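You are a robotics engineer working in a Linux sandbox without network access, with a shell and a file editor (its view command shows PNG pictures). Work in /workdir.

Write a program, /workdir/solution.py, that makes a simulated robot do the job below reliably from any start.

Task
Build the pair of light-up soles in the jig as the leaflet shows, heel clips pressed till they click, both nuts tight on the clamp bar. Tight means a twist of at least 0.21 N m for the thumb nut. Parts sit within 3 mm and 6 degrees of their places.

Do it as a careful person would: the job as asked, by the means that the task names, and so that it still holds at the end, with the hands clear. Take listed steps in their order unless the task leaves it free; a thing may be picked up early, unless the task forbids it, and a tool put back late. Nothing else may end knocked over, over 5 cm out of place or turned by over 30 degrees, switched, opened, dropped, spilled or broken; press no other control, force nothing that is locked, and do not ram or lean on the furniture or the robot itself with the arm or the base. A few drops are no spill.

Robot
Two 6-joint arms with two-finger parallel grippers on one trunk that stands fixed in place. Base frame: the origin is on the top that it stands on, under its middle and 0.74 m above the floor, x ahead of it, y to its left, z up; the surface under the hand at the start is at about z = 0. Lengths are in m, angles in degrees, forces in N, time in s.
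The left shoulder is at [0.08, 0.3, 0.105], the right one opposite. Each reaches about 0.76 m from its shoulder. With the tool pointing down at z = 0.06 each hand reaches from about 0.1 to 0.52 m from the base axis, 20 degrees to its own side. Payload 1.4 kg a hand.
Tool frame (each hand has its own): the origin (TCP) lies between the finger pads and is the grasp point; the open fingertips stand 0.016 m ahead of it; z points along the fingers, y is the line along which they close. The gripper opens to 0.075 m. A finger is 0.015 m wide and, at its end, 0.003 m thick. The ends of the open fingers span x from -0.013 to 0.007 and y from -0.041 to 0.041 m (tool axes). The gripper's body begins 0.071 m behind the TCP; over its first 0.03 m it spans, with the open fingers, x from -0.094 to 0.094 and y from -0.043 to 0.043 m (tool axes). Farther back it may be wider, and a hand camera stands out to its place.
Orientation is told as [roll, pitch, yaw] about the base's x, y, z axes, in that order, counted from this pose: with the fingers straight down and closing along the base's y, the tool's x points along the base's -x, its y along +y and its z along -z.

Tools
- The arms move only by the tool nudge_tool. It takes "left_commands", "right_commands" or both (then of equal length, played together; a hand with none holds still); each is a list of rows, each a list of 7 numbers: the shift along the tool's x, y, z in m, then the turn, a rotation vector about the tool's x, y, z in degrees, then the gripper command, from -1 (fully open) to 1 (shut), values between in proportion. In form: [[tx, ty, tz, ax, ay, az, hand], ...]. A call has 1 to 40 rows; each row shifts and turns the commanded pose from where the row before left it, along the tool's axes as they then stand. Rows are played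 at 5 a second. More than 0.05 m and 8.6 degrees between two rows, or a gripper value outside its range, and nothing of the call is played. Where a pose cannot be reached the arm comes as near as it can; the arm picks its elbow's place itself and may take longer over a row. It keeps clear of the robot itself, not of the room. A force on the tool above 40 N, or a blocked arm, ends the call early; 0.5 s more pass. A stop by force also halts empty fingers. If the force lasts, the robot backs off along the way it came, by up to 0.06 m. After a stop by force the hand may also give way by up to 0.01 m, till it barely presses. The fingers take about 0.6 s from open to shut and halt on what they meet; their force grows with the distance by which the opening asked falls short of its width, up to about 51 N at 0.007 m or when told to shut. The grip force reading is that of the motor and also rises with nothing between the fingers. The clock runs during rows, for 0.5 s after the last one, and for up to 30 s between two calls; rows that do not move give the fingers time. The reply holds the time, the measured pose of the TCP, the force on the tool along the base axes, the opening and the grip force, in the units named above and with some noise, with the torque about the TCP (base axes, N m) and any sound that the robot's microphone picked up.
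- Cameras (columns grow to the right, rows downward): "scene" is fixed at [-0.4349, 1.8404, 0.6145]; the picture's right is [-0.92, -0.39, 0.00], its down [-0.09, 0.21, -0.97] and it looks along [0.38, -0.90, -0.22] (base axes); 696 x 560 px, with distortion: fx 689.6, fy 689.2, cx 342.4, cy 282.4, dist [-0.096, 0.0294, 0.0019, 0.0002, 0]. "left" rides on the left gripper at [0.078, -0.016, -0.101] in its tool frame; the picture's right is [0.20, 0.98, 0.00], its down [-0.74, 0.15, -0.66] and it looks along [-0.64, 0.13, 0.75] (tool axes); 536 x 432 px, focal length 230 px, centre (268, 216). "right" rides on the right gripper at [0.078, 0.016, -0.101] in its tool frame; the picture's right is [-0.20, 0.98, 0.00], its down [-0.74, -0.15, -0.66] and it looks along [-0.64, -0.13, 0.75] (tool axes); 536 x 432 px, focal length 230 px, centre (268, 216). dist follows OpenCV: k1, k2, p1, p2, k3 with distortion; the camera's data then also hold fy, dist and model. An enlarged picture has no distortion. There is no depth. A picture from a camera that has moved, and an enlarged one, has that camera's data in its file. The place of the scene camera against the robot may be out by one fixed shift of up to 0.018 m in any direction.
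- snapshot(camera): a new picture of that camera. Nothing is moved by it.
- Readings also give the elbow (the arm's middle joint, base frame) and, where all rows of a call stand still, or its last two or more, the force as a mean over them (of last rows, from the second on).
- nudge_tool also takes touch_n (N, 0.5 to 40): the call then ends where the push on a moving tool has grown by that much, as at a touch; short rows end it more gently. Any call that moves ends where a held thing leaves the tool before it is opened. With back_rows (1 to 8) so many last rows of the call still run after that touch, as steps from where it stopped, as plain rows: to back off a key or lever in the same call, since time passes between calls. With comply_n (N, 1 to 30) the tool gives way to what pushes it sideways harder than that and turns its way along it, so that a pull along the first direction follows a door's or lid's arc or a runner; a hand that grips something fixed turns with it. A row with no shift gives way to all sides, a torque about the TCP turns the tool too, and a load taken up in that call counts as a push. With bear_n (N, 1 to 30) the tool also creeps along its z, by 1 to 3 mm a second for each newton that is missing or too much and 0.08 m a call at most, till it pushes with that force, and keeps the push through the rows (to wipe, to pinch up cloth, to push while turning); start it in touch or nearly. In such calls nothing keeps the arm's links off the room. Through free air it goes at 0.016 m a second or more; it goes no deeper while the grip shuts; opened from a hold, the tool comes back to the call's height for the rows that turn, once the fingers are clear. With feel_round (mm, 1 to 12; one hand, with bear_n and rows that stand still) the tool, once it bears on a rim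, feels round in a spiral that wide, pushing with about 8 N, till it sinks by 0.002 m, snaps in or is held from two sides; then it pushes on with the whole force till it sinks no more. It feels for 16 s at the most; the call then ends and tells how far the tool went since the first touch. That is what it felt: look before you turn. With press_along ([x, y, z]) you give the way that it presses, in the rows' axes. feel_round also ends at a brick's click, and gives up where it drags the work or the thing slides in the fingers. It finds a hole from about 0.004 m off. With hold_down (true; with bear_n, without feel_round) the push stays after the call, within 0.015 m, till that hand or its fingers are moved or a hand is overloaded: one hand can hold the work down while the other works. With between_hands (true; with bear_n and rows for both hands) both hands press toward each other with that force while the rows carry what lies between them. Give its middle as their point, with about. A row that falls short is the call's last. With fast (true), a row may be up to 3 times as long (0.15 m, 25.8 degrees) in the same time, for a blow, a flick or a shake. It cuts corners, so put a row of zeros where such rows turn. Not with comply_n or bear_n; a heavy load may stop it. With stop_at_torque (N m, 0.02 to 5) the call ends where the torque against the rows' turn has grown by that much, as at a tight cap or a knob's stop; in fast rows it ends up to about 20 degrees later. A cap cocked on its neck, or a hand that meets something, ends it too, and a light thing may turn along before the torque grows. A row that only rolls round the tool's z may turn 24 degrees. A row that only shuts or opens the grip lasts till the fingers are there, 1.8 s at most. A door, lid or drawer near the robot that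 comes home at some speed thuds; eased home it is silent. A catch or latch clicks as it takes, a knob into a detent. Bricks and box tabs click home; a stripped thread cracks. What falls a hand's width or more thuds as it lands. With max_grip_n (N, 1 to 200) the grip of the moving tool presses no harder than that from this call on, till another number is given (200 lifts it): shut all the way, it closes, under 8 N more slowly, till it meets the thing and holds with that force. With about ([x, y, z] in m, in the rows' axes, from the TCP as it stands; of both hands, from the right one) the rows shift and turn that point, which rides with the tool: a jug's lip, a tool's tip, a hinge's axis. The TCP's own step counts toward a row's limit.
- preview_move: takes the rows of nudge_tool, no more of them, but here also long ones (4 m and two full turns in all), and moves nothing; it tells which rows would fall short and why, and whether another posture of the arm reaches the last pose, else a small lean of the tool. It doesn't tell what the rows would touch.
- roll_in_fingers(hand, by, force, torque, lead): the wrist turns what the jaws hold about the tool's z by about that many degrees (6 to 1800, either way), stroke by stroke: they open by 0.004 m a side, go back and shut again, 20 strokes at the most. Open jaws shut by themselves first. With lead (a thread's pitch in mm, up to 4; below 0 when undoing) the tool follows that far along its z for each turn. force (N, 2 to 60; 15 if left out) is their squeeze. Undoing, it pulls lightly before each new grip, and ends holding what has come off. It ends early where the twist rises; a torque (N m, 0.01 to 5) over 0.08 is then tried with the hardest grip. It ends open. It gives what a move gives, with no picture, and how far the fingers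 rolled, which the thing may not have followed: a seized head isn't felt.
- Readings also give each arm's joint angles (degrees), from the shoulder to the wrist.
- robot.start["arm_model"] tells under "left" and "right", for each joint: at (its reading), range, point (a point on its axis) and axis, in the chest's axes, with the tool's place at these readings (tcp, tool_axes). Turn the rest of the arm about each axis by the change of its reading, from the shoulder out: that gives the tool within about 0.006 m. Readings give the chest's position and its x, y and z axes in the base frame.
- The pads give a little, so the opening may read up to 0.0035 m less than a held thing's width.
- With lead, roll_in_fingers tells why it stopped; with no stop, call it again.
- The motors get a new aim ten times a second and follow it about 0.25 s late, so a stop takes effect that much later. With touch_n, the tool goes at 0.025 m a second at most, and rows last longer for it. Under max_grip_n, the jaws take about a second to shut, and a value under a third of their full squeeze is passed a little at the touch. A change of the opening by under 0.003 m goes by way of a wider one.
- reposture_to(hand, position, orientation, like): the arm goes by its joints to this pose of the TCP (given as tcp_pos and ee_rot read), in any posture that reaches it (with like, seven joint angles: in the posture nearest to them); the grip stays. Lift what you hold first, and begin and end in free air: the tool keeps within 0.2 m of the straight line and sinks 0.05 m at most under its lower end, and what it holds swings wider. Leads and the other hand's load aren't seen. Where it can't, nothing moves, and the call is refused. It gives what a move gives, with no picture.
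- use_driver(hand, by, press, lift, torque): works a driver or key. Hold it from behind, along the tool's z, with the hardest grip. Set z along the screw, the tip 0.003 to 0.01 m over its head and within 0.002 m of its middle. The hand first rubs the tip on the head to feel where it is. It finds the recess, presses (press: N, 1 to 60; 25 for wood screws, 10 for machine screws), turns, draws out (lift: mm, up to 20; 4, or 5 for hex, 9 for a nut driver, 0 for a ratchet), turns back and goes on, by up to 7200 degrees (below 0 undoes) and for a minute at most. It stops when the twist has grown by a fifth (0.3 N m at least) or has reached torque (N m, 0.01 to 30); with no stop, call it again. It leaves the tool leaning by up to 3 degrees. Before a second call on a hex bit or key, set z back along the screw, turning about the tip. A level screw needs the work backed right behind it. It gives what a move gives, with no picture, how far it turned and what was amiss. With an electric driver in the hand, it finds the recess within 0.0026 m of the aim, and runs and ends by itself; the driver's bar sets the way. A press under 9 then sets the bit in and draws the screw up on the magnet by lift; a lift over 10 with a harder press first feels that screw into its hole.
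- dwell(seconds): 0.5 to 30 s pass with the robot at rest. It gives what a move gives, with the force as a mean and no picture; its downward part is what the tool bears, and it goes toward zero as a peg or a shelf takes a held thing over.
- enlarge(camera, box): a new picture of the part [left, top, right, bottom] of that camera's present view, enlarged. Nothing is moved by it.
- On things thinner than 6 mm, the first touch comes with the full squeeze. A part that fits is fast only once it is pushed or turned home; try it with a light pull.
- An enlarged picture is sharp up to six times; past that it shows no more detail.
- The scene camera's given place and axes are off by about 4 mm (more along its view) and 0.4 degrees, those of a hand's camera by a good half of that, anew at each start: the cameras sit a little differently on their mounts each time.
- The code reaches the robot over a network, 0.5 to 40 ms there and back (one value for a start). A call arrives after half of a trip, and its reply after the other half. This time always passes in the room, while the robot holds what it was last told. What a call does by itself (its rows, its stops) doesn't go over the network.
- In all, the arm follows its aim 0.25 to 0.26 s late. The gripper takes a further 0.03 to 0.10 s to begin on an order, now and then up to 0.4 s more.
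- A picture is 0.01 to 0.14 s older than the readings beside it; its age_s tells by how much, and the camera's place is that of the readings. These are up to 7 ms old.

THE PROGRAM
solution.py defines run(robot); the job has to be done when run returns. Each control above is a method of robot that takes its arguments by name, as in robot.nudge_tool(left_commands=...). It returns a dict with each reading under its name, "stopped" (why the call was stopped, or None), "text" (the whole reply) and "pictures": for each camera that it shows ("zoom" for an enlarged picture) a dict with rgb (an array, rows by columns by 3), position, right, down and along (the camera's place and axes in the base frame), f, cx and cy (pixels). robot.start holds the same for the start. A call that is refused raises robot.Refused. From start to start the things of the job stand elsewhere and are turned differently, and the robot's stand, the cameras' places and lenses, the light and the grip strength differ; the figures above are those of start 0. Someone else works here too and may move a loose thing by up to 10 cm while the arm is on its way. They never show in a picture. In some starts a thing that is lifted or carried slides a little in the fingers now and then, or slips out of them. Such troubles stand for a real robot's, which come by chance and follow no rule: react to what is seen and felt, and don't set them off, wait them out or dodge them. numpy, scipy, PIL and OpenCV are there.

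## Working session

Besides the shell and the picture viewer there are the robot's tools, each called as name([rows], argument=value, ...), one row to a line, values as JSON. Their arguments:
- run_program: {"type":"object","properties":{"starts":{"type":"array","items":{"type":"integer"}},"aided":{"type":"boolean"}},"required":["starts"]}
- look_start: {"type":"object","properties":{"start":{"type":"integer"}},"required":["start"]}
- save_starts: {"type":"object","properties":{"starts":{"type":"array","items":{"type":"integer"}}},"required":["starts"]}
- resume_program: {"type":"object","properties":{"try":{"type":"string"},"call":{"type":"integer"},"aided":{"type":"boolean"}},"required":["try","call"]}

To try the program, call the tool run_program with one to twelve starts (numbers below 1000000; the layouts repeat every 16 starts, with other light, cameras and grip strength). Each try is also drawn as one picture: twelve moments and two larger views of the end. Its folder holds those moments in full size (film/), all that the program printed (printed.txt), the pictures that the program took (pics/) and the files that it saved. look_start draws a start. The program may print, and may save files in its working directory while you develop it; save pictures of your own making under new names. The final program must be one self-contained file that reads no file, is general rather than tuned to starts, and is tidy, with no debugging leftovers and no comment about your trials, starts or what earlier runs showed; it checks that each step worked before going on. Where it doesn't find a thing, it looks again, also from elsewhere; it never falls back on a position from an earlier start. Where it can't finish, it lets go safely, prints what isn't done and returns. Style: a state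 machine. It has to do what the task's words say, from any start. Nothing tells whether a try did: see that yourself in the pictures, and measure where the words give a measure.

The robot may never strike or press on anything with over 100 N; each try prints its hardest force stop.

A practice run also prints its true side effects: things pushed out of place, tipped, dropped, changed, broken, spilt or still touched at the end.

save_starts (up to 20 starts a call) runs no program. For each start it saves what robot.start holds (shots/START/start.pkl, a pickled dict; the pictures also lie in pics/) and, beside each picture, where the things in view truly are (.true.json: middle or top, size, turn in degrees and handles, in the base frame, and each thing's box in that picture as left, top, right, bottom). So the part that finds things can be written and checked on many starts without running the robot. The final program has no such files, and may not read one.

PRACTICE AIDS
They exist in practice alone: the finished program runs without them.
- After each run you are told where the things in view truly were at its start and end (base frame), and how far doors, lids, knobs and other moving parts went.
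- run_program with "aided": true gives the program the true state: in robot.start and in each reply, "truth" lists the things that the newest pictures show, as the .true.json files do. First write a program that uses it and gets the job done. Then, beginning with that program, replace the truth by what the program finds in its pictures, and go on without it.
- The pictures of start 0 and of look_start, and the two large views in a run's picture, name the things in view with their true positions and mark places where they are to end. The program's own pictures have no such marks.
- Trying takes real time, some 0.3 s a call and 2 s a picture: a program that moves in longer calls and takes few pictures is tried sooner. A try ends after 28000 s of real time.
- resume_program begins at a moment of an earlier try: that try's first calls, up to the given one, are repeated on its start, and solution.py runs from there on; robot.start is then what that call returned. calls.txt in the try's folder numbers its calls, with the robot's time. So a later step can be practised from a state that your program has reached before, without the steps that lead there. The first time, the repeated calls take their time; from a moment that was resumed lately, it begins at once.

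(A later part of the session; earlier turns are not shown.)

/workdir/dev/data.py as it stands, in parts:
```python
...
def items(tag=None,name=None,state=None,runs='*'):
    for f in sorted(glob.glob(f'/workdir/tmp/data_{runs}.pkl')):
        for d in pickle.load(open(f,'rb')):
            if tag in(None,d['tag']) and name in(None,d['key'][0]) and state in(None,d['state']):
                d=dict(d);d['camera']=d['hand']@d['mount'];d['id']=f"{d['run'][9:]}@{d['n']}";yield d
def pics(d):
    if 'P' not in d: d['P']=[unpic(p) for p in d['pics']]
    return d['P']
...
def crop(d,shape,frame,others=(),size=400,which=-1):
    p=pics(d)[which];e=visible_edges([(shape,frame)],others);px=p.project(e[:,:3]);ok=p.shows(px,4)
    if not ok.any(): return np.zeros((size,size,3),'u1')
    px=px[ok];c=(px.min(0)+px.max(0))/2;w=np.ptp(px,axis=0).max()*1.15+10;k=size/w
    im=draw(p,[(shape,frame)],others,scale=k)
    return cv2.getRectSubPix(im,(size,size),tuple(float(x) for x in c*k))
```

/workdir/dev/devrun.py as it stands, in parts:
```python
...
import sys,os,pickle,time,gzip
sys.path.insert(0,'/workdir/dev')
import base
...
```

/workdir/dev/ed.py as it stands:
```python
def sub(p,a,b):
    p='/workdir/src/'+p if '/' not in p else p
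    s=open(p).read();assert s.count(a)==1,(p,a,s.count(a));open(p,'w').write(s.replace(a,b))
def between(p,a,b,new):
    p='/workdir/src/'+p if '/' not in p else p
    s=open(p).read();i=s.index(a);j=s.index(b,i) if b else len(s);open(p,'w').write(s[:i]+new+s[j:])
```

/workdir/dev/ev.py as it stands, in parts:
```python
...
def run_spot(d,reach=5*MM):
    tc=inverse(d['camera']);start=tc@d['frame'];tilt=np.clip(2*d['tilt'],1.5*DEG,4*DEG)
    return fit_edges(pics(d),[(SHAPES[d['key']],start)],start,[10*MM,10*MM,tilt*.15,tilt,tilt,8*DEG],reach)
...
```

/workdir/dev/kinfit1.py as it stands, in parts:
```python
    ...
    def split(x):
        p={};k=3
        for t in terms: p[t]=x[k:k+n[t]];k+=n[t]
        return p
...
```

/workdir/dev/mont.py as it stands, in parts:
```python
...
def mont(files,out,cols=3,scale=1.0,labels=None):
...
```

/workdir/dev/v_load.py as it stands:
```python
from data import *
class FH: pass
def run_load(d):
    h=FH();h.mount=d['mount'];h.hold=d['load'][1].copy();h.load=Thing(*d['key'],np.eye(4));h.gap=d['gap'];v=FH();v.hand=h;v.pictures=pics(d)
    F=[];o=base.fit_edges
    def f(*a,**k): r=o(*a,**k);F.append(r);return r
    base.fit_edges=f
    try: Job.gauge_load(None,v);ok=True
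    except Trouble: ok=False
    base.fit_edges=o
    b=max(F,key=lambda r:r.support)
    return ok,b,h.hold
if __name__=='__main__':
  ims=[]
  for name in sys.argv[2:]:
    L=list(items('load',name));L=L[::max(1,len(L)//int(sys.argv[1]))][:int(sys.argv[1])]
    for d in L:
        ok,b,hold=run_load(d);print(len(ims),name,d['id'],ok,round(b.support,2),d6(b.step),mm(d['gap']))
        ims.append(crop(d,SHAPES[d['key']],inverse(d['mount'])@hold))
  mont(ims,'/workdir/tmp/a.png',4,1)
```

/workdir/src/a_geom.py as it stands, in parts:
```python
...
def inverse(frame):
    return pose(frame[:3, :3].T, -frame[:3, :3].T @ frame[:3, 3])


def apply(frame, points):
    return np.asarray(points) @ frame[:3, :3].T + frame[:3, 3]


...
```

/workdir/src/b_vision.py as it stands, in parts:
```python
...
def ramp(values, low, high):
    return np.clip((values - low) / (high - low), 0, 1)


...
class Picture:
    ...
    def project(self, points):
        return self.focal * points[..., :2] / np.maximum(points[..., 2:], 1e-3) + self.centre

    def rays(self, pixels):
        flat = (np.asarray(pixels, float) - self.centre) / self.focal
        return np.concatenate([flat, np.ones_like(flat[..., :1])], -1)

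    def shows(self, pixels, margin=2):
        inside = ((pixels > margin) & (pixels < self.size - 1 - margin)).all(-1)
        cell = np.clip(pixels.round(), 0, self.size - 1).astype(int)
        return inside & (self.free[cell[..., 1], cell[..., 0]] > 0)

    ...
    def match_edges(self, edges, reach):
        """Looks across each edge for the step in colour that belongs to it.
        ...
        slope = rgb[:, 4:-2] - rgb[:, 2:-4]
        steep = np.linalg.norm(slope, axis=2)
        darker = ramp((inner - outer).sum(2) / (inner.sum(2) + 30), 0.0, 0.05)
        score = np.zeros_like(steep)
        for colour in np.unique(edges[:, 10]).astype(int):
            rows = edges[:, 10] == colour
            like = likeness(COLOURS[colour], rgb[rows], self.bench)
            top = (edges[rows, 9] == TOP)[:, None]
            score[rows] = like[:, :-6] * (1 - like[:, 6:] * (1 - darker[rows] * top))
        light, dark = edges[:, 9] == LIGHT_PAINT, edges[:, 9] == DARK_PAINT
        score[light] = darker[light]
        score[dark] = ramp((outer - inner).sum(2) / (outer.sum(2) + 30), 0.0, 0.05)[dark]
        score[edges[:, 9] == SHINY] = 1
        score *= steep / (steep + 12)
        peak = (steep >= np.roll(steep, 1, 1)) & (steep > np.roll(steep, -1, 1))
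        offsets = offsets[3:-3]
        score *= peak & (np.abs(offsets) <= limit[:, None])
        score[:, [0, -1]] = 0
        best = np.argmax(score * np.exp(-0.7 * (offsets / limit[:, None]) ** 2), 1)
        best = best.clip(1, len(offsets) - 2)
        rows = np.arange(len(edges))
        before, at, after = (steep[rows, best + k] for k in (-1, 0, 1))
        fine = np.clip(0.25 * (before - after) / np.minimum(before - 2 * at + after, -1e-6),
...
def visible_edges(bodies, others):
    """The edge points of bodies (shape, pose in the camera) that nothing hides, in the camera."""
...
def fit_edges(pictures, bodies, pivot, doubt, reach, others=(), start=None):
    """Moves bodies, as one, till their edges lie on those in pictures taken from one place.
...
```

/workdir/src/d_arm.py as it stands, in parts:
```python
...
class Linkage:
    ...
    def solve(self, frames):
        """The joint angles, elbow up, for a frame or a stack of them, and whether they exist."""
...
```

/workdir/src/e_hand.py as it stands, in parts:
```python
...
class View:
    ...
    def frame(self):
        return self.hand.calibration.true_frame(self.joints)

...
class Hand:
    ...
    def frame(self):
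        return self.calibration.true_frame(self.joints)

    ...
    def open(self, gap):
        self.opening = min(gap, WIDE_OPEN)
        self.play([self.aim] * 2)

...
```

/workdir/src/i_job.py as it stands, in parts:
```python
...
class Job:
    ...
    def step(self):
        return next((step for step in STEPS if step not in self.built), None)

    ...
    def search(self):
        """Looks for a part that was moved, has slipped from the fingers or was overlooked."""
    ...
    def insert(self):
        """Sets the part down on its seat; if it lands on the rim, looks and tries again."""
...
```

View /workdir/tmp/a.png

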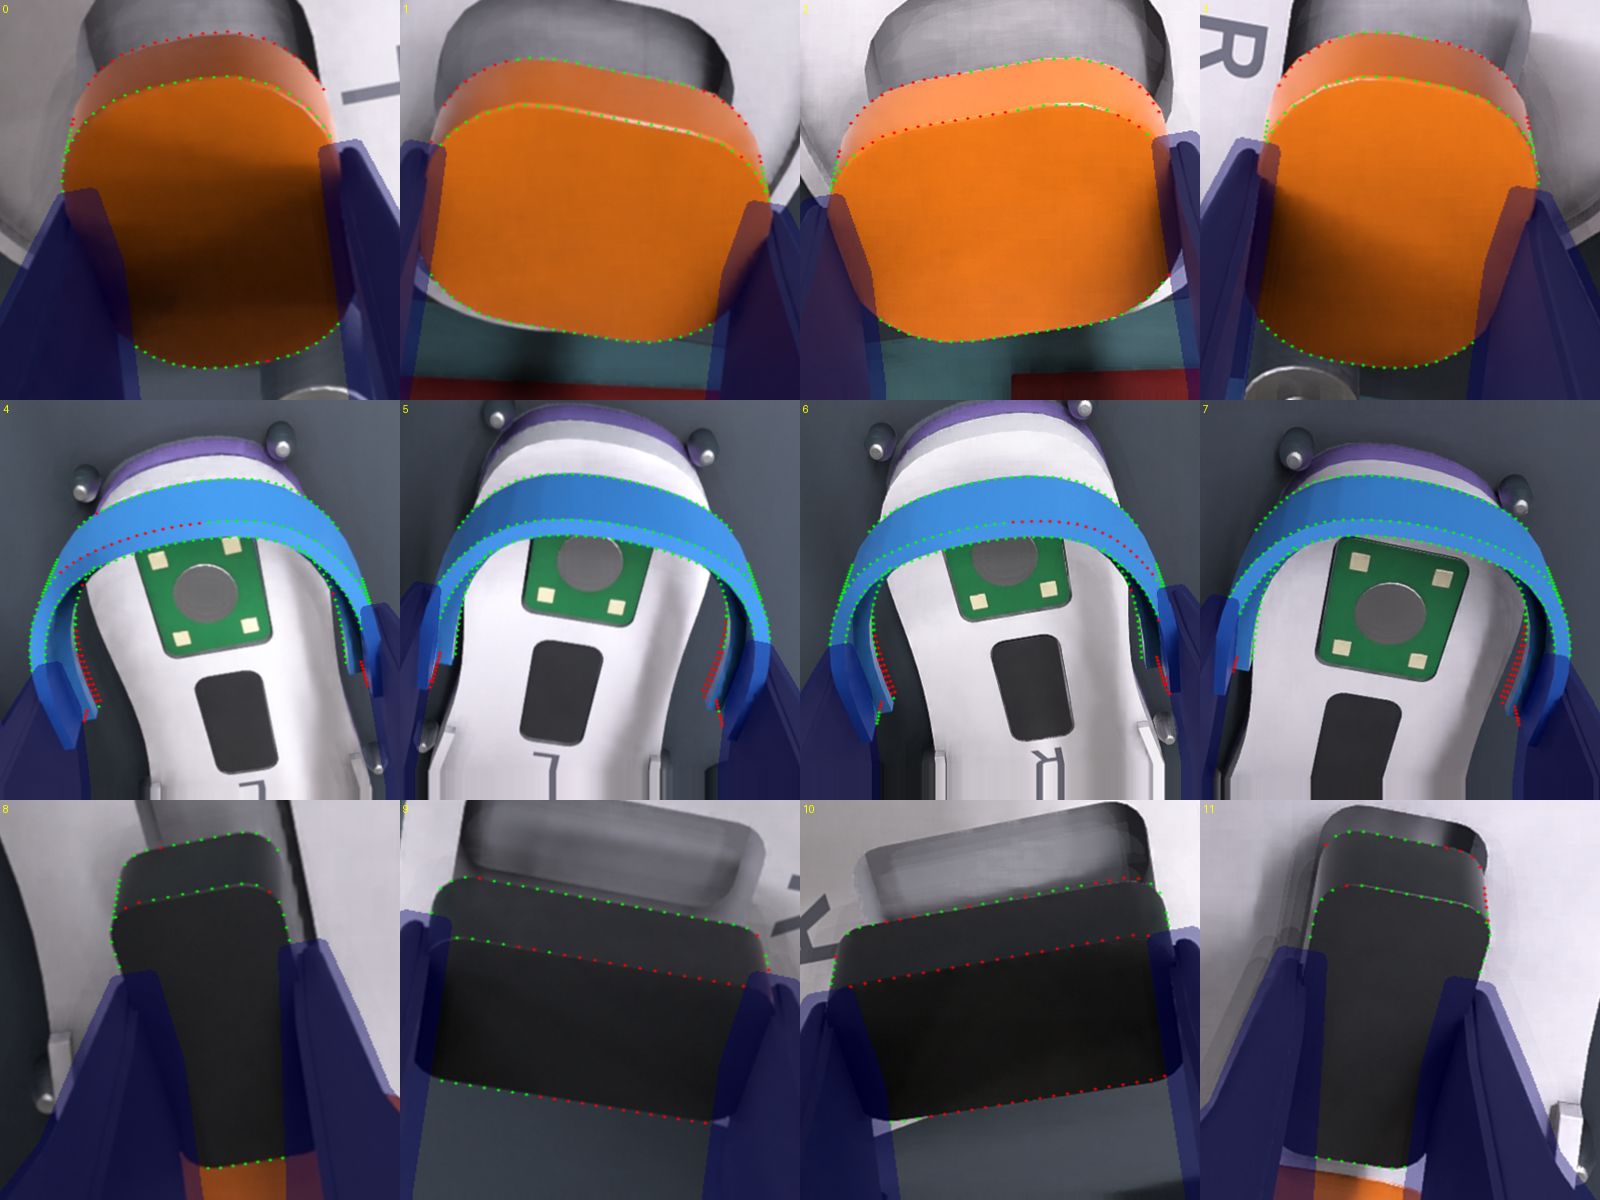

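```bash
cd /workdir; cat > /tmp/e1.py <<'E'
import sys;sys.path.insert(0,'/workdir/dev')
from ed import *
sub('b_vision.py','''            score[rows] = like[:, :-6] * (1 - like[:, 6:] * (1 - darker[rows] * top))
''','''            alike = like[:, 6:] * (1 - top * (0.5 + 0.5 * darker[rows]))
            score[rows] = 0.25 + 0.75 * like[:, :-6] * (1 - alike)
''')
sub('b_vision.py','''        score *= steep / (steep + 12)
''','''        score *= steep / (steep + 3 + 0.08 * np.minimum(inner.mean(2), outer.mean(2)))
''')
E
python /tmp/e1.py; time python dev/ev.py
```

```text
gauge arch shank check 0.4     n 10 sup med 0.83 p10 0.70 37@411:0.64 54@500:0.71 | z 0.1±0.1
gauge arch shank check 4       n 10 sup med 0.97 p10 0.91 37@459:0.86 35@432:0.91 | z 3.5±2.0
gauge gel pad check 0.4        n 10 sup med 0.90 p10 0.88 37@339:0.83 54@437:0.88 | z -0.5±0.1
gauge gel pad check 4          n 10 sup med 0.97 p10 0.94 54@392:0.93 43@407:0.94 | z -1.5±0.3
gauge heel clip check 0.4      n  8 sup med 0.92 p10 0.91 37@508:0.91 54@546:0.91 | z -0.0±0.0
gauge heel clip check 4        n  8 sup med 0.95 p10 0.93 42@603:0.92 35@501:0.93 | z -0.2±0.1
gauge jig check 1.5            n 11 sup med 0.92 p10 0.89 35@359:0.87 48@169:0.89 | z -0.0±0.3
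gauge jig fit 1.5              n 28 sup med 0.95 p10 0.89 43@154:0.87 42@489:0.88 | z -0.0±0.2
gauge jig insert 1.5           n  3 sup med 0.91 p10 0.90 35@338:0.89 54@460:0.91 | z -0.2±0.0
gauge light module check 0.4   n 10 sup med 0.99 p10 0.98 54@346:0.98 35@265:0.98 | z -0.2±0.0
gauge light module check 4     n 10 sup med 0.98 p10 0.96 42@292:0.96 54@346:0.96 | z -0.4±0.4
gauge midsole check 0.4        n 64 sup med 0.99 p10 0.79 48@219:0.66 48@219:0.66 | z 0.3±0.2
gauge midsole check 4          n 13 sup med 0.99 p10 0.77 48@219:0.73 33@196:0.76 | z 0.4±0.3
gauge midsole fit 0.4          n 88 sup med 0.99 p10 0.74 43@673:0.67 42@629:0.68 | z 0.2±0.1
gauge midsole insert 0.4       n  6 sup med 0.98 p10 0.97 42@589:0.97 35@348:0.97 | z 0.2±0.1
gauge outsole check 0.4        n 28 sup med 1.00 p10 0.99 35@165:0.99 35@165:0.99 | z 0.1±0.1
gauge outsole check 4          n 14 sup med 1.00 p10 0.99 35@165:0.99 48@140:0.99 | z 0.1±0.1
load arch shank  0             n 24 sup med 0.98 p10 0.91 37@426:0.81 35@418:0.87 | z -0.1±0.3
load gel pad  0                n 24 sup med 0.95 p10 0.92 43@389:0.89 54@380:0.91 | z -0.2±0.7
load heel clip  0              n 17 sup med 0.83 p10 0.78 35@516:0.73 42@579:0.77 | z 0.0±0.4
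load insole  0                 n 11 sup med 0.96 p10 0.87 42@694:0.87 42@650:0.87 | z -0.0±0.2
load light module  0           n 20 sup med 0.98 p10 0.97 37@251:0.95 42@324:0.97 | z -0.6±0.7
load midsole  0                n 29 sup med 0.99 p10 0.97 35@207:0.97 42@233:0.97 | z -0.0±0.1
load outsole  0                n 28 sup med 0.98 p10 0.97 35@153:0.96 35@125:0.96 | z 0.0±0.1
spot arch shank  0             n 14 sup med 0.98 p10 0.96 42@459:0.95 37@436:0.96 | z -1.0±0.4
spot gel pad  0                n 16 sup med 0.98 p10 0.96 37@314:0.95 54@396:0.96 | z -1.1±0.8
spot heel clip  0              n 32 sup med 0.75 p10 0.63 43@536:0.31 43@592:0.36 | z -5.4±1.6
spot insole  0                 n 15 sup med 1.00 p10 0.99 42@621:0.99 43@641:0.99 | z 0.5±0.5
spot light module  0           n 20 sup med 1.00 p10 0.98 33@227:0.55 43@318:0.94 | z -1.4±0.8
spot midsole  0                n 16 sup med 1.00 p10 0.99 35@195:0.97 42@224:0.98 | z -0.3±0.4
spot outsole  0                n 16 sup med 1.00 p10 1.00 43@140:0.12 35@142:1.00 | z -0.2±0.2
real	0m37.177s
user	1m7.546s
sys	0m0.970s
```

```bash
cd /workdir; cat > dev/v_spot.py <<'E'
from ev import *
ims=[]
N=int(sys.argv[1]);S=int(os.environ.get('S',400))
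for name in sys.argv[2:]:
    L=list(items('spot',name));L=L[::max(1,len(L)//N)][:N]
    for d in L:
        b=run_spot(d);print(len(ims),name,d['id'],round(b.support,2),d6(b.step))
        ims.append(crop(d,SHAPES[d['key']],b.frame,size=S))
mont(ims,'/workdir/tmp/a.png',1600//S,1)
E
S=530 python dev/v_spot.py 6 "heel clip"
```

```text
0 heel clip 35@466 0.93 [-0.01  2.37 -1.37  0.14 -0.33 -0.53]
1 heel clip 37@512 0.75 [-4.34 -0.42 -6.57 -0.34 -0.21 -0.69]
2 heel clip 37@537 0.72 [-4.94 -1.16 -6.39 -0.24 -0.32 -0.58]
3 heel clip 42@550 0.9 [-1.42  0.53 -0.84  0.37 -0.64 -0.8 ]
4 heel clip 43@570 0.96 [0.83 0.03 0.75 0.56 0.57 0.06]
5 heel clip 54@555 0.64 [-5.41 -3.45 -5.61 -0.76 -0.92  1.22]
```

View /workdir/tmp/a.png

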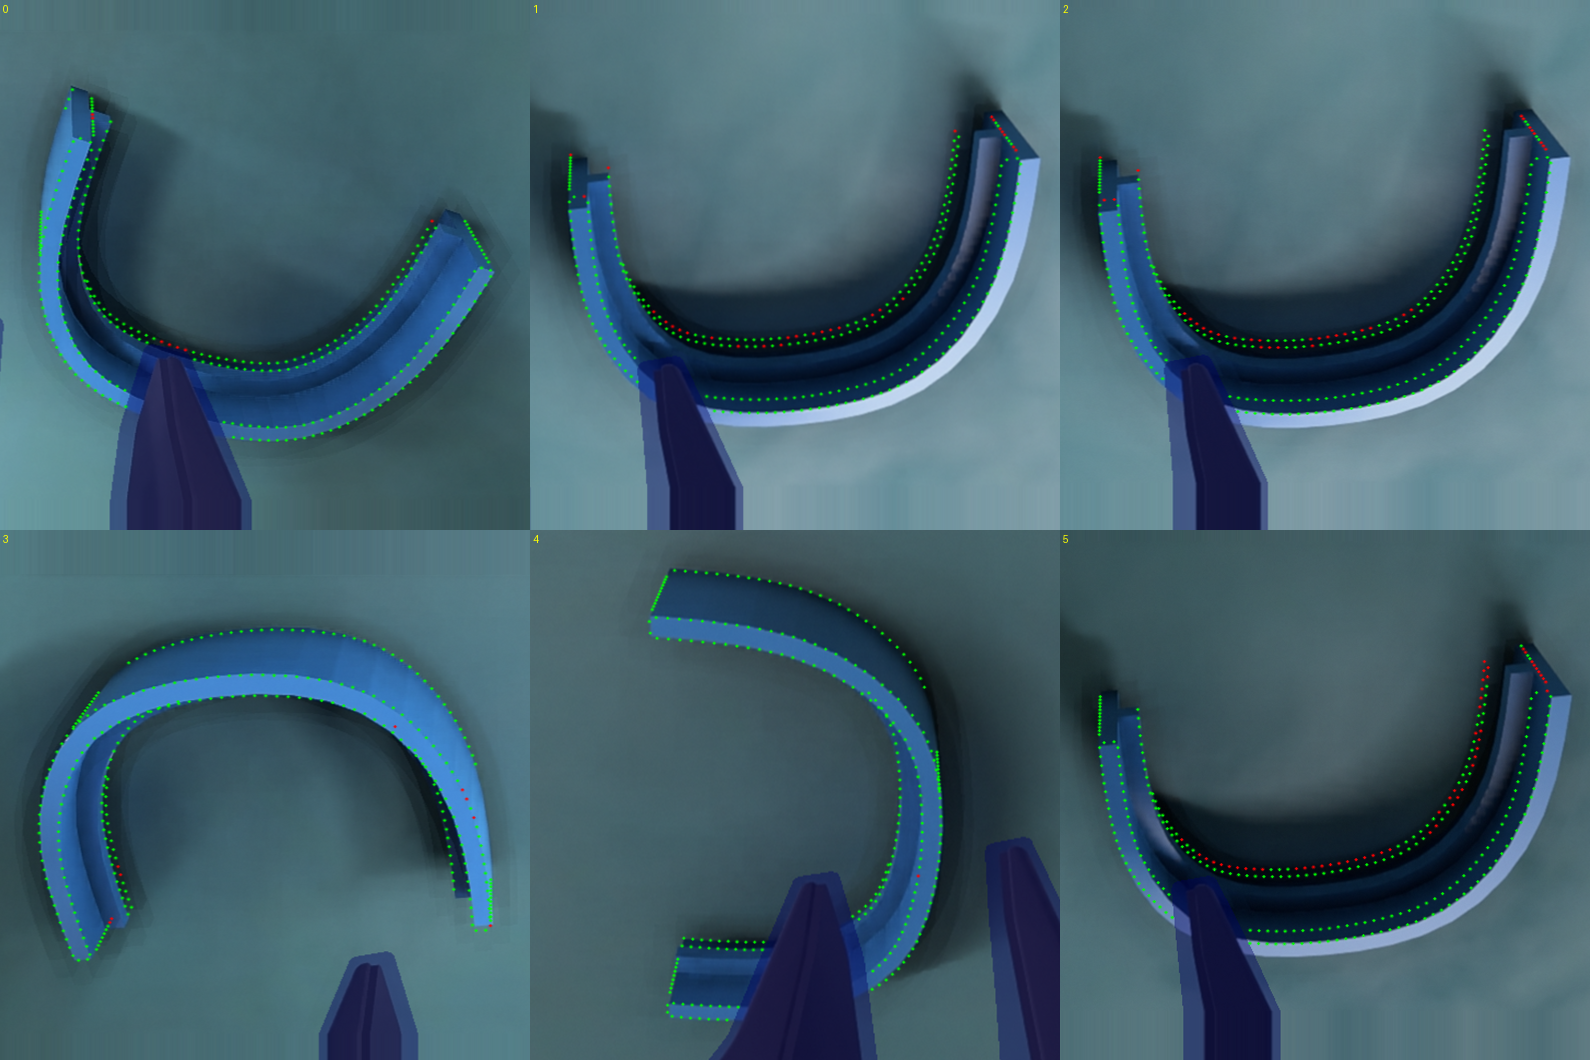

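```bash
cd /workdir; cat > /tmp/e1.py <<'E'
import sys;sys.path.insert(0,'/workdir/dev')
from ed import *
sub('b_vision.py','''        score *= steep / (steep + 3 + 0.08 * np.minimum(inner.mean(2), outer.mean(2)))
''','''        grain = 5 + 0.06 * np.minimum(inner.mean(2), outer.mean(2))
        score *= steep ** 2 / (steep ** 2 + grain ** 2)
''')
E
python /tmp/e1.py
cat > dev/ba_grp.py <<'E'
"""per edge-group offsets (in-plane toward the face, and z) from harvested views"""
from ev import *
name=sys.argv[1];shape=SHAPES[name,0]
# groups = consecutive runs of edges added by one call
E=shape.edges;brk=np.r_[0,np.cumsum((np.abs(np.diff(E[:,11]))>1e-9)|(np.diff(E[:,2])!=0)|(np.diff(E[:,9])!=0))]
grp=brk.copy()
if name=='heel clip':
    top=brk==0;d=np.min(np.linalg.norm(E[:,None,:2]-E[None,brk==1,:2],axis=2),1);grp[top&(d>1.5)]=9
    if len(sys.argv)>2: grp=grp+10*(E[:,0]>float(sys.argv[2]))
G=sorted(set(grp));E[:,11]=np.round(E[:,11],3)+(np.searchsorted(G,grp)+1)*1e-6
off=np.zeros((len(G),2));E0=E.copy()
D=[d for d in items(name=name) if d['tag']!='gauge']
def setup(d):
    if d['tag']=='load':
        tc=inverse(d['mount']);return [(shape,tc@d['load'][1])],tc,np.array([5*MM,.7*MM,1.2*MM,1*DEG,2*DEG,2*DEG]),3*MM
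    s=inverse(d['camera'])@d['frame'];return [(shape,s)],s,np.array([10*MM,10*MM,1.2*MM,.6*DEG,.6*DEG,8*DEG]),4*MM
for it in range(4):
    H=np.eye(2*len(G))*1/(1.5*MM)**2;g=-H@off.ravel();sups=[];zs=[]
    for d in D:
        bodies,pivot,doubt,reach=setup(d)
        f=fit_edges(pics(d),bodies,pivot,doubt,reach if it==0 else 2*MM,start=d.get('st'));d['st']=f.step
        if f.support<.75: continue
        sups.append(f.support);zs.append(f.step[2])
        F=f.frame@inverse(pivot)@bodies[0][1];e=visible_edges([(shape,F)],());p=pics(d)[-1];e=e[p.shows(p.project(e[:,:3]),4)]
        gi=np.round((e[:,11]-np.round(e[:,11],3))*1e6).astype(int)-1;e,gi=e[gi>=0],gi[gi>=0]
        found,ac,st=p.match_edges(e,1.2*MM);ray=p.rays(found)[:,:2];flat=e[:,:2]/e[:,2:3]
        miss=np.sum((ray-flat)*ac,1)*e[:,2];n=np.c_[ac,-np.sum(ac*flat,1)]
        nl=n@pivot[:3,:3];loc=apply(inverse(pivot),e[:,:3])-f.step[:3]
        A=np.c_[nl,np.cross(loc,nl)];B=np.zeros((len(e),2*len(G)));up=F[:3,2];inw=np.cross(up,e[:,3:6])
        B[np.arange(len(e)),2*gi]=np.sum(n*inw,1);B[np.arange(len(e)),2*gi+1]=n@up
        w=ramp(st,.1,.5)/(1+(miss/(.5*MM))**2)**2*e[:,11]/8/(.2*MM)**2
        P=np.diag(1/doubt**2);Haa=A.T@(A*w[:,None])+P;Hab=A.T@(B*w[:,None]);ga=A.T@(w*miss)-P@f.step
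        K=np.linalg.solve(Haa,Hab).T;H+=B.T@(B*w[:,None])-K@Hab;g+=B.T@(w*miss)-K@ga
    off+=np.linalg.solve(H,g).reshape(-1,2)
    k=np.searchsorted(G,grp);E[:,:3]=E0[:,:3]+np.cross(UP,E0[:,3:6])*off[k,:1]/MM+UP*off[k,1:]/MM
    print(it,len(sups),np.mean(sups).round(3),mm(np.mean(zs)))
sd=np.sqrt(np.diag(np.linalg.inv(H))).reshape(-1,2)
for i,gq in enumerate(G): r=E0[grp==gq];print(gq,'z',r[0,2],'kind',r[0,9],'n',len(r),'inward,dz',(off[i]*1e3).round(2),'+-',(sd[i]*1e3).round(2))
E
for n in "heel clip" "gel pad" "light module" "arch shank"; do echo $n; python dev/ba_grp.py "$n"; done; python dev/ba_grp.py "heel clip" 5
```

```text
heel clip
0 25 0.868 -0.3
1 28 0.87 0.2
2 27 0.883 0.0
3 29 0.876 0.0
0 z 18.8 kind 0.0 n 85 inward,dz [-0.24 -0.69] +- [0.1  0.37]
1 z 0.0 kind 1.0 n 83 inward,dz [-0.22 -1.31] +- [0.11 0.43]
2 z 6.9 kind 0.0 n 70 inward,dz [ 0.27 -0.66] +- [0.08 0.41]
3 z 4.6 kind 1.0 n 70 inward,dz [ 1.75 -2.8 ] +- [0.45 0.77]
9 z 18.8 kind 0.0 n 79 inward,dz [ 0.13 -0.51] +- [0.09 0.37]
gel pad
0 40 0.961 -0.7
1 40 0.96 -0.1
2 40 0.959 -0.1
3 40 0.961 -0.1
0 z 11.5 kind 0.0 n 88 inward,dz [ 0.09 -0.15] +- [0.07 0.49]
1 z 0.0 kind 1.0 n 88 inward,dz [-0.03  0.48] +- [0.12 0.54]
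light module
0 39 0.993 -0.9
1 39 0.993 -0.1
2 39 0.992 -0.1
3 39 0.992 -0.1
0 z 11.5 kind 0.0 n 76 inward,dz [-0.  -0.6] +- [0.06 0.51]
1 z 0.0 kind 1.0 n 76 inward,dz [ 0.05 -0.17] +- [0.1  0.56]
arch shank
0 38 0.975 -0.4
1 38 0.974 -0.1
2 38 0.973 -0.1
3 38 0.974 -0.1
0 z 11.5 kind 0.0 n 67 inward,dz [ 0.03 -0.29] +- [0.04 0.42]
1 z 0.0 kind 1.0 n 67 inward,dz [ 0.04 -0.28] +- [0.13 0.52]
0 25 0.869 -0.3
1 28 0.882 -0.1
2 30 0.888 -0.2
3 29 0.894 -0.1
0 z 18.8 kind 0.0 n 61 inward,dz [ 0.12 -0.05] +- [0.08 0.3 ]
1 z 0.0 kind 1.0 n 61 inward,dz [ 0.14 -0.44] +- [0.1  0.34]
2 z 6.9 kind 0.0 n 48 inward,dz [-0.27  0.43] +- [0.07 0.33]
3 z 4.6 kind 1.0 n 48 inward,dz [ 0.53 -0.8 ] +- [0.16 0.47]
9 z 18.8 kind 0.0 n 56 inward,dz [-0.18 -0.12] +- [0.08 0.3 ]
10 z 18.8 kind 0.0 n 24 inward,dz [-0.2  -0.14] +- [0.08 0.31]
11 z 0.0 kind 1.0 n 22 inward,dz [-0.14 -0.23] +- [0.21 0.51]
12 z 6.9 kind 0.0 n 22 inward,dz [ 0.23 -0.18] +- [0.07 0.34]
13 z 4.6 kind 1.0 n 22 inward,dz [ 1.2  -1.53] +- [0.61 0.94]
19 z 18.8 kind 0.0 n 23 inward,dz [ 0.14 -0.08] +- [0.07 0.29]
```

```bash
cd /workdir; python dev/st.py 024_start{33,35,37,41,42,43,48,54}
```

```text
# outsole
   33@121  pecks -0.1 | end 1.1 0.4 -0.2 -0.1 -0.1 -0.2 | ld 0.97 | free 1.00 z0.2 t0.3 firm 1.00 d0.5
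   33@148  pecks -0.2 | end 0.8 0.0 -0.5 -0.1 0.0 -0.3 | ld 0.97 | free 1.00 z0.1 t0.0 firm 1.00 d0.9
   35@119  pecks -0.4 | end 0.9 0.7 -0.5 -0.0 -0.1 -0.0 | ld 0.96 | free 1.00 z0.1 t0.1 firm 1.00 d0.9
   35@150  pecks -1.4 | end 0.2 0.7 -1.6 0.0 0.1 -0.0 | ld 0.97 | free 0.99 z-0.7 t0.6 firm 0.99 d0.4
   37@120  pecks -0.1 | end 0.3 -0.1 -0.2 -0.1 -0.4 -0.1 | ld 0.98 | free 1.00 z0.2 t0.1 firm 1.00 d0.4
   37@149  pecks -0.4 | end -0.4 0.2 -0.4 -0.0 -0.2 -0.0 | ld 0.96 | free 1.00 z0.3 t0.1 firm 1.00 d1.3
   42@119  pecks -0.2 | end 0.7 0.5 -0.3 0.2 -0.3 -0.1 | ld 0.96 | free 1.00 z0.1 t0.1 firm 1.00 d0.7
   42@154  pecks -0.1 | end 0.7 0.8 -0.3 0.1 0.1 -0.2 | ld 0.98 | free 1.00 z-0.0 t0.1 firm 1.00 d0.9
   43@117  pecks 0.1 | end 0.8 0.1 -0.0 0.0 -0.3 0.1 | ld 0.98 | free 1.00 z0.1 t0.0 firm 1.00 d0.3
   43@151  pecks -0.0 | end 1.0 -0.5 -0.2 0.1 -0.1 0.1 | ld 0.99 | free 1.00 z0.0 t0.1 firm 1.00 d0.9
   48@120  pecks 0.3 | end 0.1 -0.2 0.3 0.4 -0.5 -0.1 | ld 0.98 | free 0.99 z-0.0 t0.1 firm 0.99 d0.8
   48@152  pecks -1.0 | end 0.7 -0.2 -1.1 0.1 -0.1 -0.1 | ld 0.98 | free 1.00 z-0.8 t0.5 firm 1.00 d0.3
   54@119 -- load []
   54@135  pecks 0.2 | end 0.7 0.6 0.2 -0.1 -0.2 0.1 | ld 0.98 | free 1.00 z0.2 t0.2 firm 1.00 d0.8
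   54@164  pecks 0.0 | end 1.2 -0.9 -0.1 -0.2 -0.5 0.1 | ld 0.98 | free 1.00 z0.1 t0.1 firm 1.00 d0.9
# midsole
   33@177  pecks 3.7 | end 0.7 0.6 3.6 0.1 -0.6 0.1 | ld 0.98 | free 0.66 z2.4 t2.1 firm 0.62 d0.6
   33@206  pecks 0.1 | end 0.3 -0.4 -0.1 -0.2 -0.2 0.3 | ld 0.98 | free 1.00 z0.3 t0.1 firm 1.00 d0.5
   35@174  pecks 5.4 | end -0.1 0.7 2.8 0.3 0.1 -0.0 | ld 0.97 | free 1.00 z0.8 t0.1 firm 1.00 d0.7
   35@204  pecks -0.1 | end 0.9 0.9 -0.3 0.3 -0.3 0.1 | ld 0.97 | free 0.98 z0.4 t0.1 firm 0.98 d0.8
   37@174  pecks -0.1 | end 1.1 0.3 -0.1 0.1 -0.7 -0.1 | ld 0.96 | free 1.00 z0.6 t0.2 firm 1.00 d0.8
   37@203  pecks -0.0 | end 0.7 -0.5 -0.0 -0.2 -0.2 -0.1 | ld 0.95 | free 1.00 z0.3 t0.1 firm 1.00 d0.6
   42@196  pecks 6.5 5.6 | end 0.9 -0.1 3.6 0.2 -0.4 0.1 | ld 0.98 | free 0.71 z2.1 t1.7 firm 0.67 d0.9
   42@230  pecks 2.8 | end 0.4 0.3 1.8 0.2 -0.1 -0.1 | ld 0.97 | free 0.99 z0.2 t0.1 firm 0.99 d0.8
   43@177  pecks 7.8 3.6 | end 0.8 0.3 3.3 0.0 -0.5 0.0 | ld 0.99 | free 1.00 z0.3 t0.1 firm 1.00 d0.2
   43@211  pecks -0.2 | end 0.6 0.2 -0.4 0.0 -0.1 0.1 | ld 0.98 | free 1.00 z0.1 t0.0 firm 1.00 d0.5
   48@192  pecks 8.7 4.9 | end 1.2 0.3 4.8 0.6 -0.7 -0.1 | ld 0.99 | free 0.60 z2.5 t0.9 firm 0.53 d1.3
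   54@210  pecks 0.1 | end 0.1 -0.2 0.0 0.0 -0.3 -0.2 | ld 0.96 | free 0.99 z0.3 t0.2 firm 0.99 d0.7
   54@238  pecks 3.2 | end 1.5 0.3 3.1 -0.2 -0.5 0.1 | ld 0.96 | free 0.68 z2.1 t1.2 firm 0.66 d0.9
# light module
   33@243  pecks 4.9 | end -1.2 -0.4 4.6 -0.0 0.9 0.1 | ld 0.85 | free 0.97 z-0.1 t1.5 firm 0.95 d0.5
   33@288  pecks 5.9 | end 1.0 -0.7 5.8 -0.1 -0.2 0.0 | ld 0.87 | free 0.84 z-0.9 t0.9 firm 0.84 d0.5
   35@249  pecks 5.5 | end 0.6 1.3 5.3 0.1 -0.1 -0.2 | ld 0.79 | free 0.93 z-0.8 t0.2 firm 0.93 d0.4
   35@276  pecks 5.2 | end -0.3 -0.6 5.0 0.1 0.3 -0.0 | ld 0.70 | free 0.98 z-0.5 t0.6 firm 0.97 d0.4
   37@245  pecks 4.7 | end 0.3 0.1 4.7 -0.1 -0.3 0.1 | ld 0.72 | free 0.82 z-0.7 t0.3 firm 0.82 d0.4
   37@295  pecks 5.3 | end 0.5 -0.4 5.2 -0.2 -0.3 -0.1 | ld 0.89 | free 0.99 z0.1 t0.6 firm 0.97 d0.7
   42@274  pecks 6.5 | end 0.7 1.3 6.3 0.0 -0.1 0.0 | ld 0.76 | free 0.96 z-0.4 t1.6 firm 0.97 d0.9
   42@318  pecks 6.1 | end 1.0 0.6 5.8 0.1 -0.5 -0.1 | ld 0.69 | free 0.98 z-0.6 t1.0 firm 0.98 d0.3
   43@237  pecks 5.4 | end 1.3 -0.3 5.2 -0.0 -0.5 -0.1 | ld 0.83 | free 0.98 z0.3 t0.2 firm 0.99 d0.6
   43@350  pecks 4.7 | end 0.3 -0.2 4.6 0.1 -0.4 0.1 | ld 0.77 | free 0.97 z-0.3 t0.8 firm 0.98 d0.4
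   54@288  pecks 4.7 | end -0.6 0.3 4.6 -0.1 0.3 -0.1 | ld 0.86 | free 0.97 z-0.1 t1.2 firm 0.98 d0.6
   54@332  pecks 6.2 | end 0.2 0.0 6.1 -0.1 -0.5 -0.1 | ld 0.86 | free 0.96 z-0.4 t0.6 firm 0.98 d0.6
# gel pad
   33@318  pecks 5.0 | end -0.4 0.9 5.0 -0.2 0.5 -0.1 | ld 0.61 | free 0.90 z-2.1 t0.7 firm 0.83 d0.3
   35@324  pecks 9.9 9.6 6.1 | end -0.1 0.9 5.9 0.1 0.0 0.1 | ld 0.61 | free 0.97 z-1.9 t0.7 firm 0.92 d0.2
   35@367  pecks 5.0 | end -1.0 -0.1 4.8 0.1 0.1 0.1 | ld 0.55 | free 0.95 z-1.3 t0.2 firm 0.90 d0.2
   37@324  pecks 6.2 | end -0.0 -0.2 6.0 -0.1 -0.4 0.1 | ld 0.65 | free 0.96 z-1.2 t1.1 firm 0.84 d0.1
   37@365  pecks 9.4 | end 0.2 0.1 9.5 0.0 -0.1 -0.1 | ld 0.64 | free 0.96 z-1.7 t0.7 firm 0.91 d0.2
   42@361  pecks 5.2 | end 1.7 1.4 5.1 0.3 -0.7 -0.0 | ld 0.67 | free 1.00 z-3.0 t0.6 firm 0.93 d0.5
   42@393  pecks 2.5 | end 1.7 0.1 2.0 0.2 -0.5 0.1 | ld 0.58 | free 0.95 z-1.3 t0.3 firm 0.92 d0.4
   43@374  pecks 9.9 9.7 5.0 | end 0.8 0.8 4.7 -0.1 0.4 0.0 | ld 0.62 | free 0.93 z-1.8 t1.1 firm 0.87 d0.7
   43@438  pecks 9.4 | end -2.4 -0.2 9.2 0.1 0.8 0.2 | ld 0.70 | free 0.96 z-1.3 t1.0 firm 0.88 d0.2
   54@374  pecks 3.8 | end -1.2 -0.3 3.7 -0.0 0.6 0.2 | ld 0.64 | free 0.91 z-1.7 t0.9 firm 0.87 d0.5
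   54@417  pecks 7.0 | end 0.5 -0.6 6.9 -0.1 -0.3 -0.0 | ld 0.66 | free 0.97 z-1.4 t0.9 firm 0.87 d0.3
# arch shank
   35@412  pecks 6.3 | end 0.2 0.9 6.2 0.5 -0.1 0.2 | ld 0.75 | free 0.85 z2.6 t1.4 firm 0.68 d0.6
   35@445  pecks 5.7 | end 1.0 0.3 5.3 0.1 -0.1 0.1 | ld 0.66 | free 0.87 z-0.3 t1.4 firm 0.90 d0.2
   37@395  pecks 6.8 | end 0.9 -0.2 6.7 0.1 -0.7 0.0 | ld 0.82 | free 0.97 z5.2 t1.6 firm 0.54 d0.5
   37@420 -- load [0.51]
   37@441  pecks 6.8 | end 1.1 -0.4 6.7 -0.2 -0.5 -0.1 | ld 0.62 | free 0.97 z4.9 t1.6 firm 0.56 d0.4
   42@439  pecks 5.3 | end -0.7 -0.2 5.2 -0.1 0.3 -0.1 | ld 0.83 | free 0.94 z5.2 t1.8 firm 0.69 d0.5
   42@465 -- load []
   42@486  pecks 5.4 | end 0.7 0.1 5.4 0.1 -0.0 -0.0 | ld 0.71 | free 0.91 z2.3 t1.5 firm 0.86 d0.5
   43@469  pecks 6.1 | end -0.9 -0.4 5.9 -0.1 0.3 -0.1 | ld 0.80 | free 1.00 z5.4 t2.1 firm 0.76 d0.5
   43@499  pecks 5.5 | end 0.2 0.1 5.2 0.0 -0.1 -0.1 | ld 0.76 | free 0.94 z1.0 t1.9 firm 0.94 d0.6
   54@445  pecks 10.9 7.8 | end 1.2 0.2 7.7 0.0 -0.7 0.1 | ld 0.75 | free 0.99 z5.0 t1.0 firm 0.64 d0.6
   54@481  pecks 6.7 | end 0.1 0.3 6.4 -0.3 -0.6 0.2 | ld 0.67 | free 0.97 z3.9 t1.4 firm 0.58 d0.6
# heel clip
   35@485  pecks -1.0 | end -0.5 1.2 -1.8 0.4 -0.0 0.1 | ld 0.72 | free 0.89 z-0.2 t0.4 firm 0.85 d1.0
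   35@513  pecks -1.0 | end 0.9 0.7 -1.4 0.2 -0.5 0.2 | ld 0.66 | free 0.89 z-0.4 t0.4 firm 0.90 d0.9
   37@487  pecks -0.7 | end 0.6 0.3 -0.9 -0.0 -0.7 -0.1 | ld 0.77 | free 0.91 z-0.2 t0.3 firm 0.87 d0.9
   42@531  pecks -0.8 | end 0.3 0.6 -1.6 0.1 -0.0 0.1 | ld 0.72 | free 0.92 z-0.1 t0.5 firm 0.90 d1.1
   42@576  pecks 6.0 -1.0 | end 0.5 0.9 -1.3 0.3 -0.4 -0.1 | ld 0.69 | free 0.90 z-0.1 t0.4 firm 0.89 d0.9
   43@545  pecks -1.2 | end 0.9 -0.4 -1.6 -0.1 -0.2 -0.0 | ld 0.79 | free 0.91 z-0.3 t0.3 firm 0.87 d0.9
   43@601  pecks -1.0 | end 1.0 0.5 -1.4 -0.2 -0.4 -0.1 | ld 0.74 | free 0.92 z-0.2 t0.2 firm 0.88 d1.0
   54@527  pecks -0.5 | end -0.3 -0.2 -0.7 -0.1 -0.7 0.1 | ld 0.78 | free 0.88 z-0.1 t0.6 firm 0.87 d0.9
# insole
   35@559 -- load [0.91]
   35@577 -- load [0.94]
   35@597 -- load [0.95]
   35@619 -- load [0.96]
   42@626 -- load [0.88]
   42@647 -- load [0.86]
   42@670 -- load [0.89]
   42@690 -- load [0.85]
   43@649 -- load [0.98]
   43@670 -- load [0.98]
   43@690 -- load [0.96]
   43@711 -- load []
```

```bash
cd /workdir; python - <<'E'
import re,collections,numpy as np,glob
R=collections.defaultdict(list)
for f in sorted(glob.glob('runs/024_*/log.txt')):
    first=False
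    for l in open(f):
        m=re.match(r"== (\w+) \('([\w ]+)', (-?\d)\)",l)
        if m: state,step,side=m[1],m[2],int(m[3]);first=True;continue
        m=re.search(r"gauge ([\w ]+) z0.4 sup ([\d.]+) seen (\d+) step \[(.*?)\]",l)
        if m and state=='check' and m[1]==step and first:
            first=False;v=np.array(m[4].split(),float);v[[1,5]]*=side
            if float(m[2])>.8: R[step].append(v)
for k,v in R.items(): v=np.array(v);print(k,len(v),v.mean(0).round(2),v.std(0).round(2));print('    x',v[:,0],'\n    y',v[:,1])
E
awk '/^== fit \(.midsole/,/^== choose/' runs/024_start42/log.txt | cut -c1-190 | head -60
```

```text
outsole 14 [ 0.15  0.29  0.04  0.02 -0.1   0.1 ] [0.59 0.38 0.24 0.03 0.1  0.16]
    x [ 0.36  0.9   0.73  0.42 -0.4  -1.33  0.12  0.76 -0.1   0.2  -0.61  0.27
  0.06  0.68] 
    y [ 0.33  0.    0.56 -0.01  0.05 -0.1   0.7  -0.44  0.23  0.87  0.54 -0.06
  0.75  0.62]
midsole 9 [ 0.31 -0.02  0.33  0.02  0.   -0.05] [0.46 0.34 0.16 0.04 0.04 0.13]
    x [-0.07  0.64  0.7   0.76  0.61  0.83 -0.19 -0.13 -0.37] 
    y [ 0.48 -0.24 -0.31  0.06 -0.06 -0.18 -0.08 -0.49  0.62]
light module 12 [-0.17  0.1  -0.1   0.    0.01 -0.1 ] [0.39 0.33 0.13 0.01 0.05 0.32]
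    x [ 0.52 -0.42 -0.35  0.41 -0.35 -0.39 -0.7  -0.27 -0.11 -0.43  0.45 -0.42] 
    y [ 0.15  0.2  -0.26 -0.14 -0.15 -0.56  0.49  0.06  0.59  0.05  0.45  0.37]
gel pad 11 [ 0.03  0.02 -0.45  0.    0.01 -0.11] [0.23 0.29 0.09 0.05 0.04 0.37]
    x [-0.13 -0.1  -0.19 -0.04 -0.19  0.05  0.1   0.52  0.13  0.4  -0.23] 
    y [ 0.32  0.19  0.02 -0.05 -0.11 -0.51 -0.43  0.39  0.2   0.32 -0.1 ]
arch shank 3 [-0.29 -0.04  0.1  -0.   -0.02  0.34] [0.1  0.35 0.08 0.02 0.02 0.77]
    x [-0.18 -0.28 -0.42] 
    y [-0.09  0.41 -0.45]
heel clip 8 [ 0.84 -0.46 -0.07  0.   -0.02  0.22] [0.03 0.13 0.05 0.02 0.01 0.25]
    x [0.79 0.87 0.82 0.87 0.84 0.8  0.84 0.85] 
    y [-0.64 -0.37 -0.36 -0.62 -0.35 -0.35 -0.62 -0.34]
== fit ('midsole', 1) [196] t=303 
   [199] load n=1 sup 0.98 seen 609 step [ 0.56  0.23  0.54  0.14  0.25 -0.18] 
   [199] gauge jig z1.5 sup 0.98 seen 764 step [ 0.38  0.33 -0.29  0.01 -0.03  0.13]
        -> rel [ 1.48  0.97 35.67  0.21  0.29 -0.36]
   [202] load n=1 sup 0.98 seen 607 step [-0.01  0.   -0.   -0.02  0.05 -0.  ] 
   [202] gauge jig z1.5 sup 0.98 seen 695 step [-0.36  0.66  0.05 -0.07 -0.01  0.13]
        -> rel [ 0.66 -0.34 13.19  0.09  0.03 -0.19]
== insert ('midsole', 1) [202] t=310 
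   [208] settled [0.78 0.1  0.2  0.09 0.04 0.01]
   [209] r {'bear_n': 4} rel [ 0.61 -0.13  6.52  0.1  -0.06  0.01] F [ 0.1 -0.4  2. ] T -0.03 gap 59.0 
   [211] load n=1 sup 0.99 seen 609 step [ 0.05 -0.03 -0.04  0.02 -0.11 -0.01] 
   [211] gauge jig z1.5 sup 0.97 seen 514 step [ 0.79 -0.93 -0.16  0.07 -0.03 -0.16]
        -> rel [-0.26  0.8   6.61  0.05 -0.15  0.17]
   [213] settled [-0.34 -0.09 -1.02 -0.06  0.04  0.16]
   [214] r {'bear_n': 4} rel [ 1.14  0.94  6.88  0.18 -0.43  0.17] F [-0.4  0.6  0.6] T -0.02 gap 59.0 
   [215] r {'bear_n': 4} rel [ 1.04  0.93  5.58  0.18 -0.43  0.17] F [-0.7 -0.4  3.3] T -0.02 gap 59.0 
== let_go ('midsole', 1) [215] t=322 
   [216] r {'bear_n': 7} rel [ 0.93 -0.1   3.6   0.18 -0.43  0.07] F [ 0.2 -0.6  6.8] T -0.05 gap 59.0 
== check ('midsole', 1) [219] t=327 
   [221] gauge jig z1.5 sup 0.97 seen 788 step [-0.47  0.07  0.37 -0.    0.03 -0.03]
   [221] gauge midsole z4 sup 0.71 seen 992 step [ 0.82 -0.74  2.15 -1.64 -0.21 -0.24]
   [221] gauge midsole z0.4 sup 0.67 seen 992 step [ 0.88 -0.31  1.54 -0.05 -0.15 -0.15]
   [221] gauge midsole z0.4 sup 0.67 seen 992 step [ 0.88 -0.31  1.54 -0.05 -0.15 -0.15]
== choose ('midsole', -1) [221] t=327 
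== fit ('midsole', -1) [230] t=343 
   [233] load n=1 sup 0.97 seen 643 step [ 0.33 -0.02  0.35  0.36  0.41  0.11] 
   [233] gauge jig z1.5 sup 0.92 seen 585 step [-0.54  0.94 -0.2   0.05  0.06  0.12]
        -> rel [ 1.76 -1.73 33.98  0.52  0.13 -0.46]
   [236] load n=1 sup 0.99 seen 647 step [-0.02  0.   -0.02  0.02  0.04 -0.01] 
   [236] gauge jig z1.5 sup 0.93 seen 527 step [-0.02 -0.15  0.08  0.03  0.02  0.02]
        -> rel [ 1.61  0.9  13.88  0.32 -0.17 -0.09]
== insert ('midsole', -1) [236] t=350 
   [238] settled [-0.04 -0.11  0.25  0.1   0.11 -0.09]
   [239] r {'bear_n': 4} rel [ 0.71  0.02  4.98  0.21 -0.08 -0.09] F [ 0.  -0.4  0.7] T 0.0 gap 59.2 
   [240] r {'bear_n': 4} rel [ 0.22  0.2   2.78  0.21 -0.08 -0.09] F [-0.2  0.5  2.1] T -0.03 gap 59.2 
== let_go ('midsole', -1) [240] t=355 
   [241] r {'bear_n': 7} rel [ 0.42  0.29  1.78  0.21 -0.08 -0.09] F [ 0.7 -0.2  4. ] T -0.01 gap 59.2 
== check ('midsole', -1) [244] t=360 
   [246] gauge jig z1.5 sup 0.91 seen 666 step [-0.11 -0.01  0.08 -0.08 -0.03 -0.01]
   [246] gauge midsole z4 sup 0.99 seen 1008 step [ 0.83  0.16  0.19 -0.12 -0.05 -0.05]
   [246] gauge midsole z0.4 sup 0.99 seen 1008 step [ 0.83  0.18  0.19 -0.05 -0.05 -0.06]
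   [246] gauge midsole z0.4 sup 0.99 seen 1008 step [ 0.83  0.18  0.19 -0.05 -0.05 -0.06]
== choose ('light module', 1) [246] t=360 
```

```bash
cd /workdir; cat > /tmp/v.py <<'E'
import sys;sys.path.insert(0,'/workdir/dev')
from data import *
ims=[]
for d in items('gauge','midsole','check'):
    if d['id'] in('42@221','48@219','33@196','37@193','54@256','42@246') and d['doubt'][2]==4:
        print(d['id']);ims.append(pics(d)[-1].rgb)
mont(ims[:4],'/workdir/tmp/a.png',2,1.45)
E
python /tmp/v.py
```

```text
33@196
42@221
42@246
48@219
```

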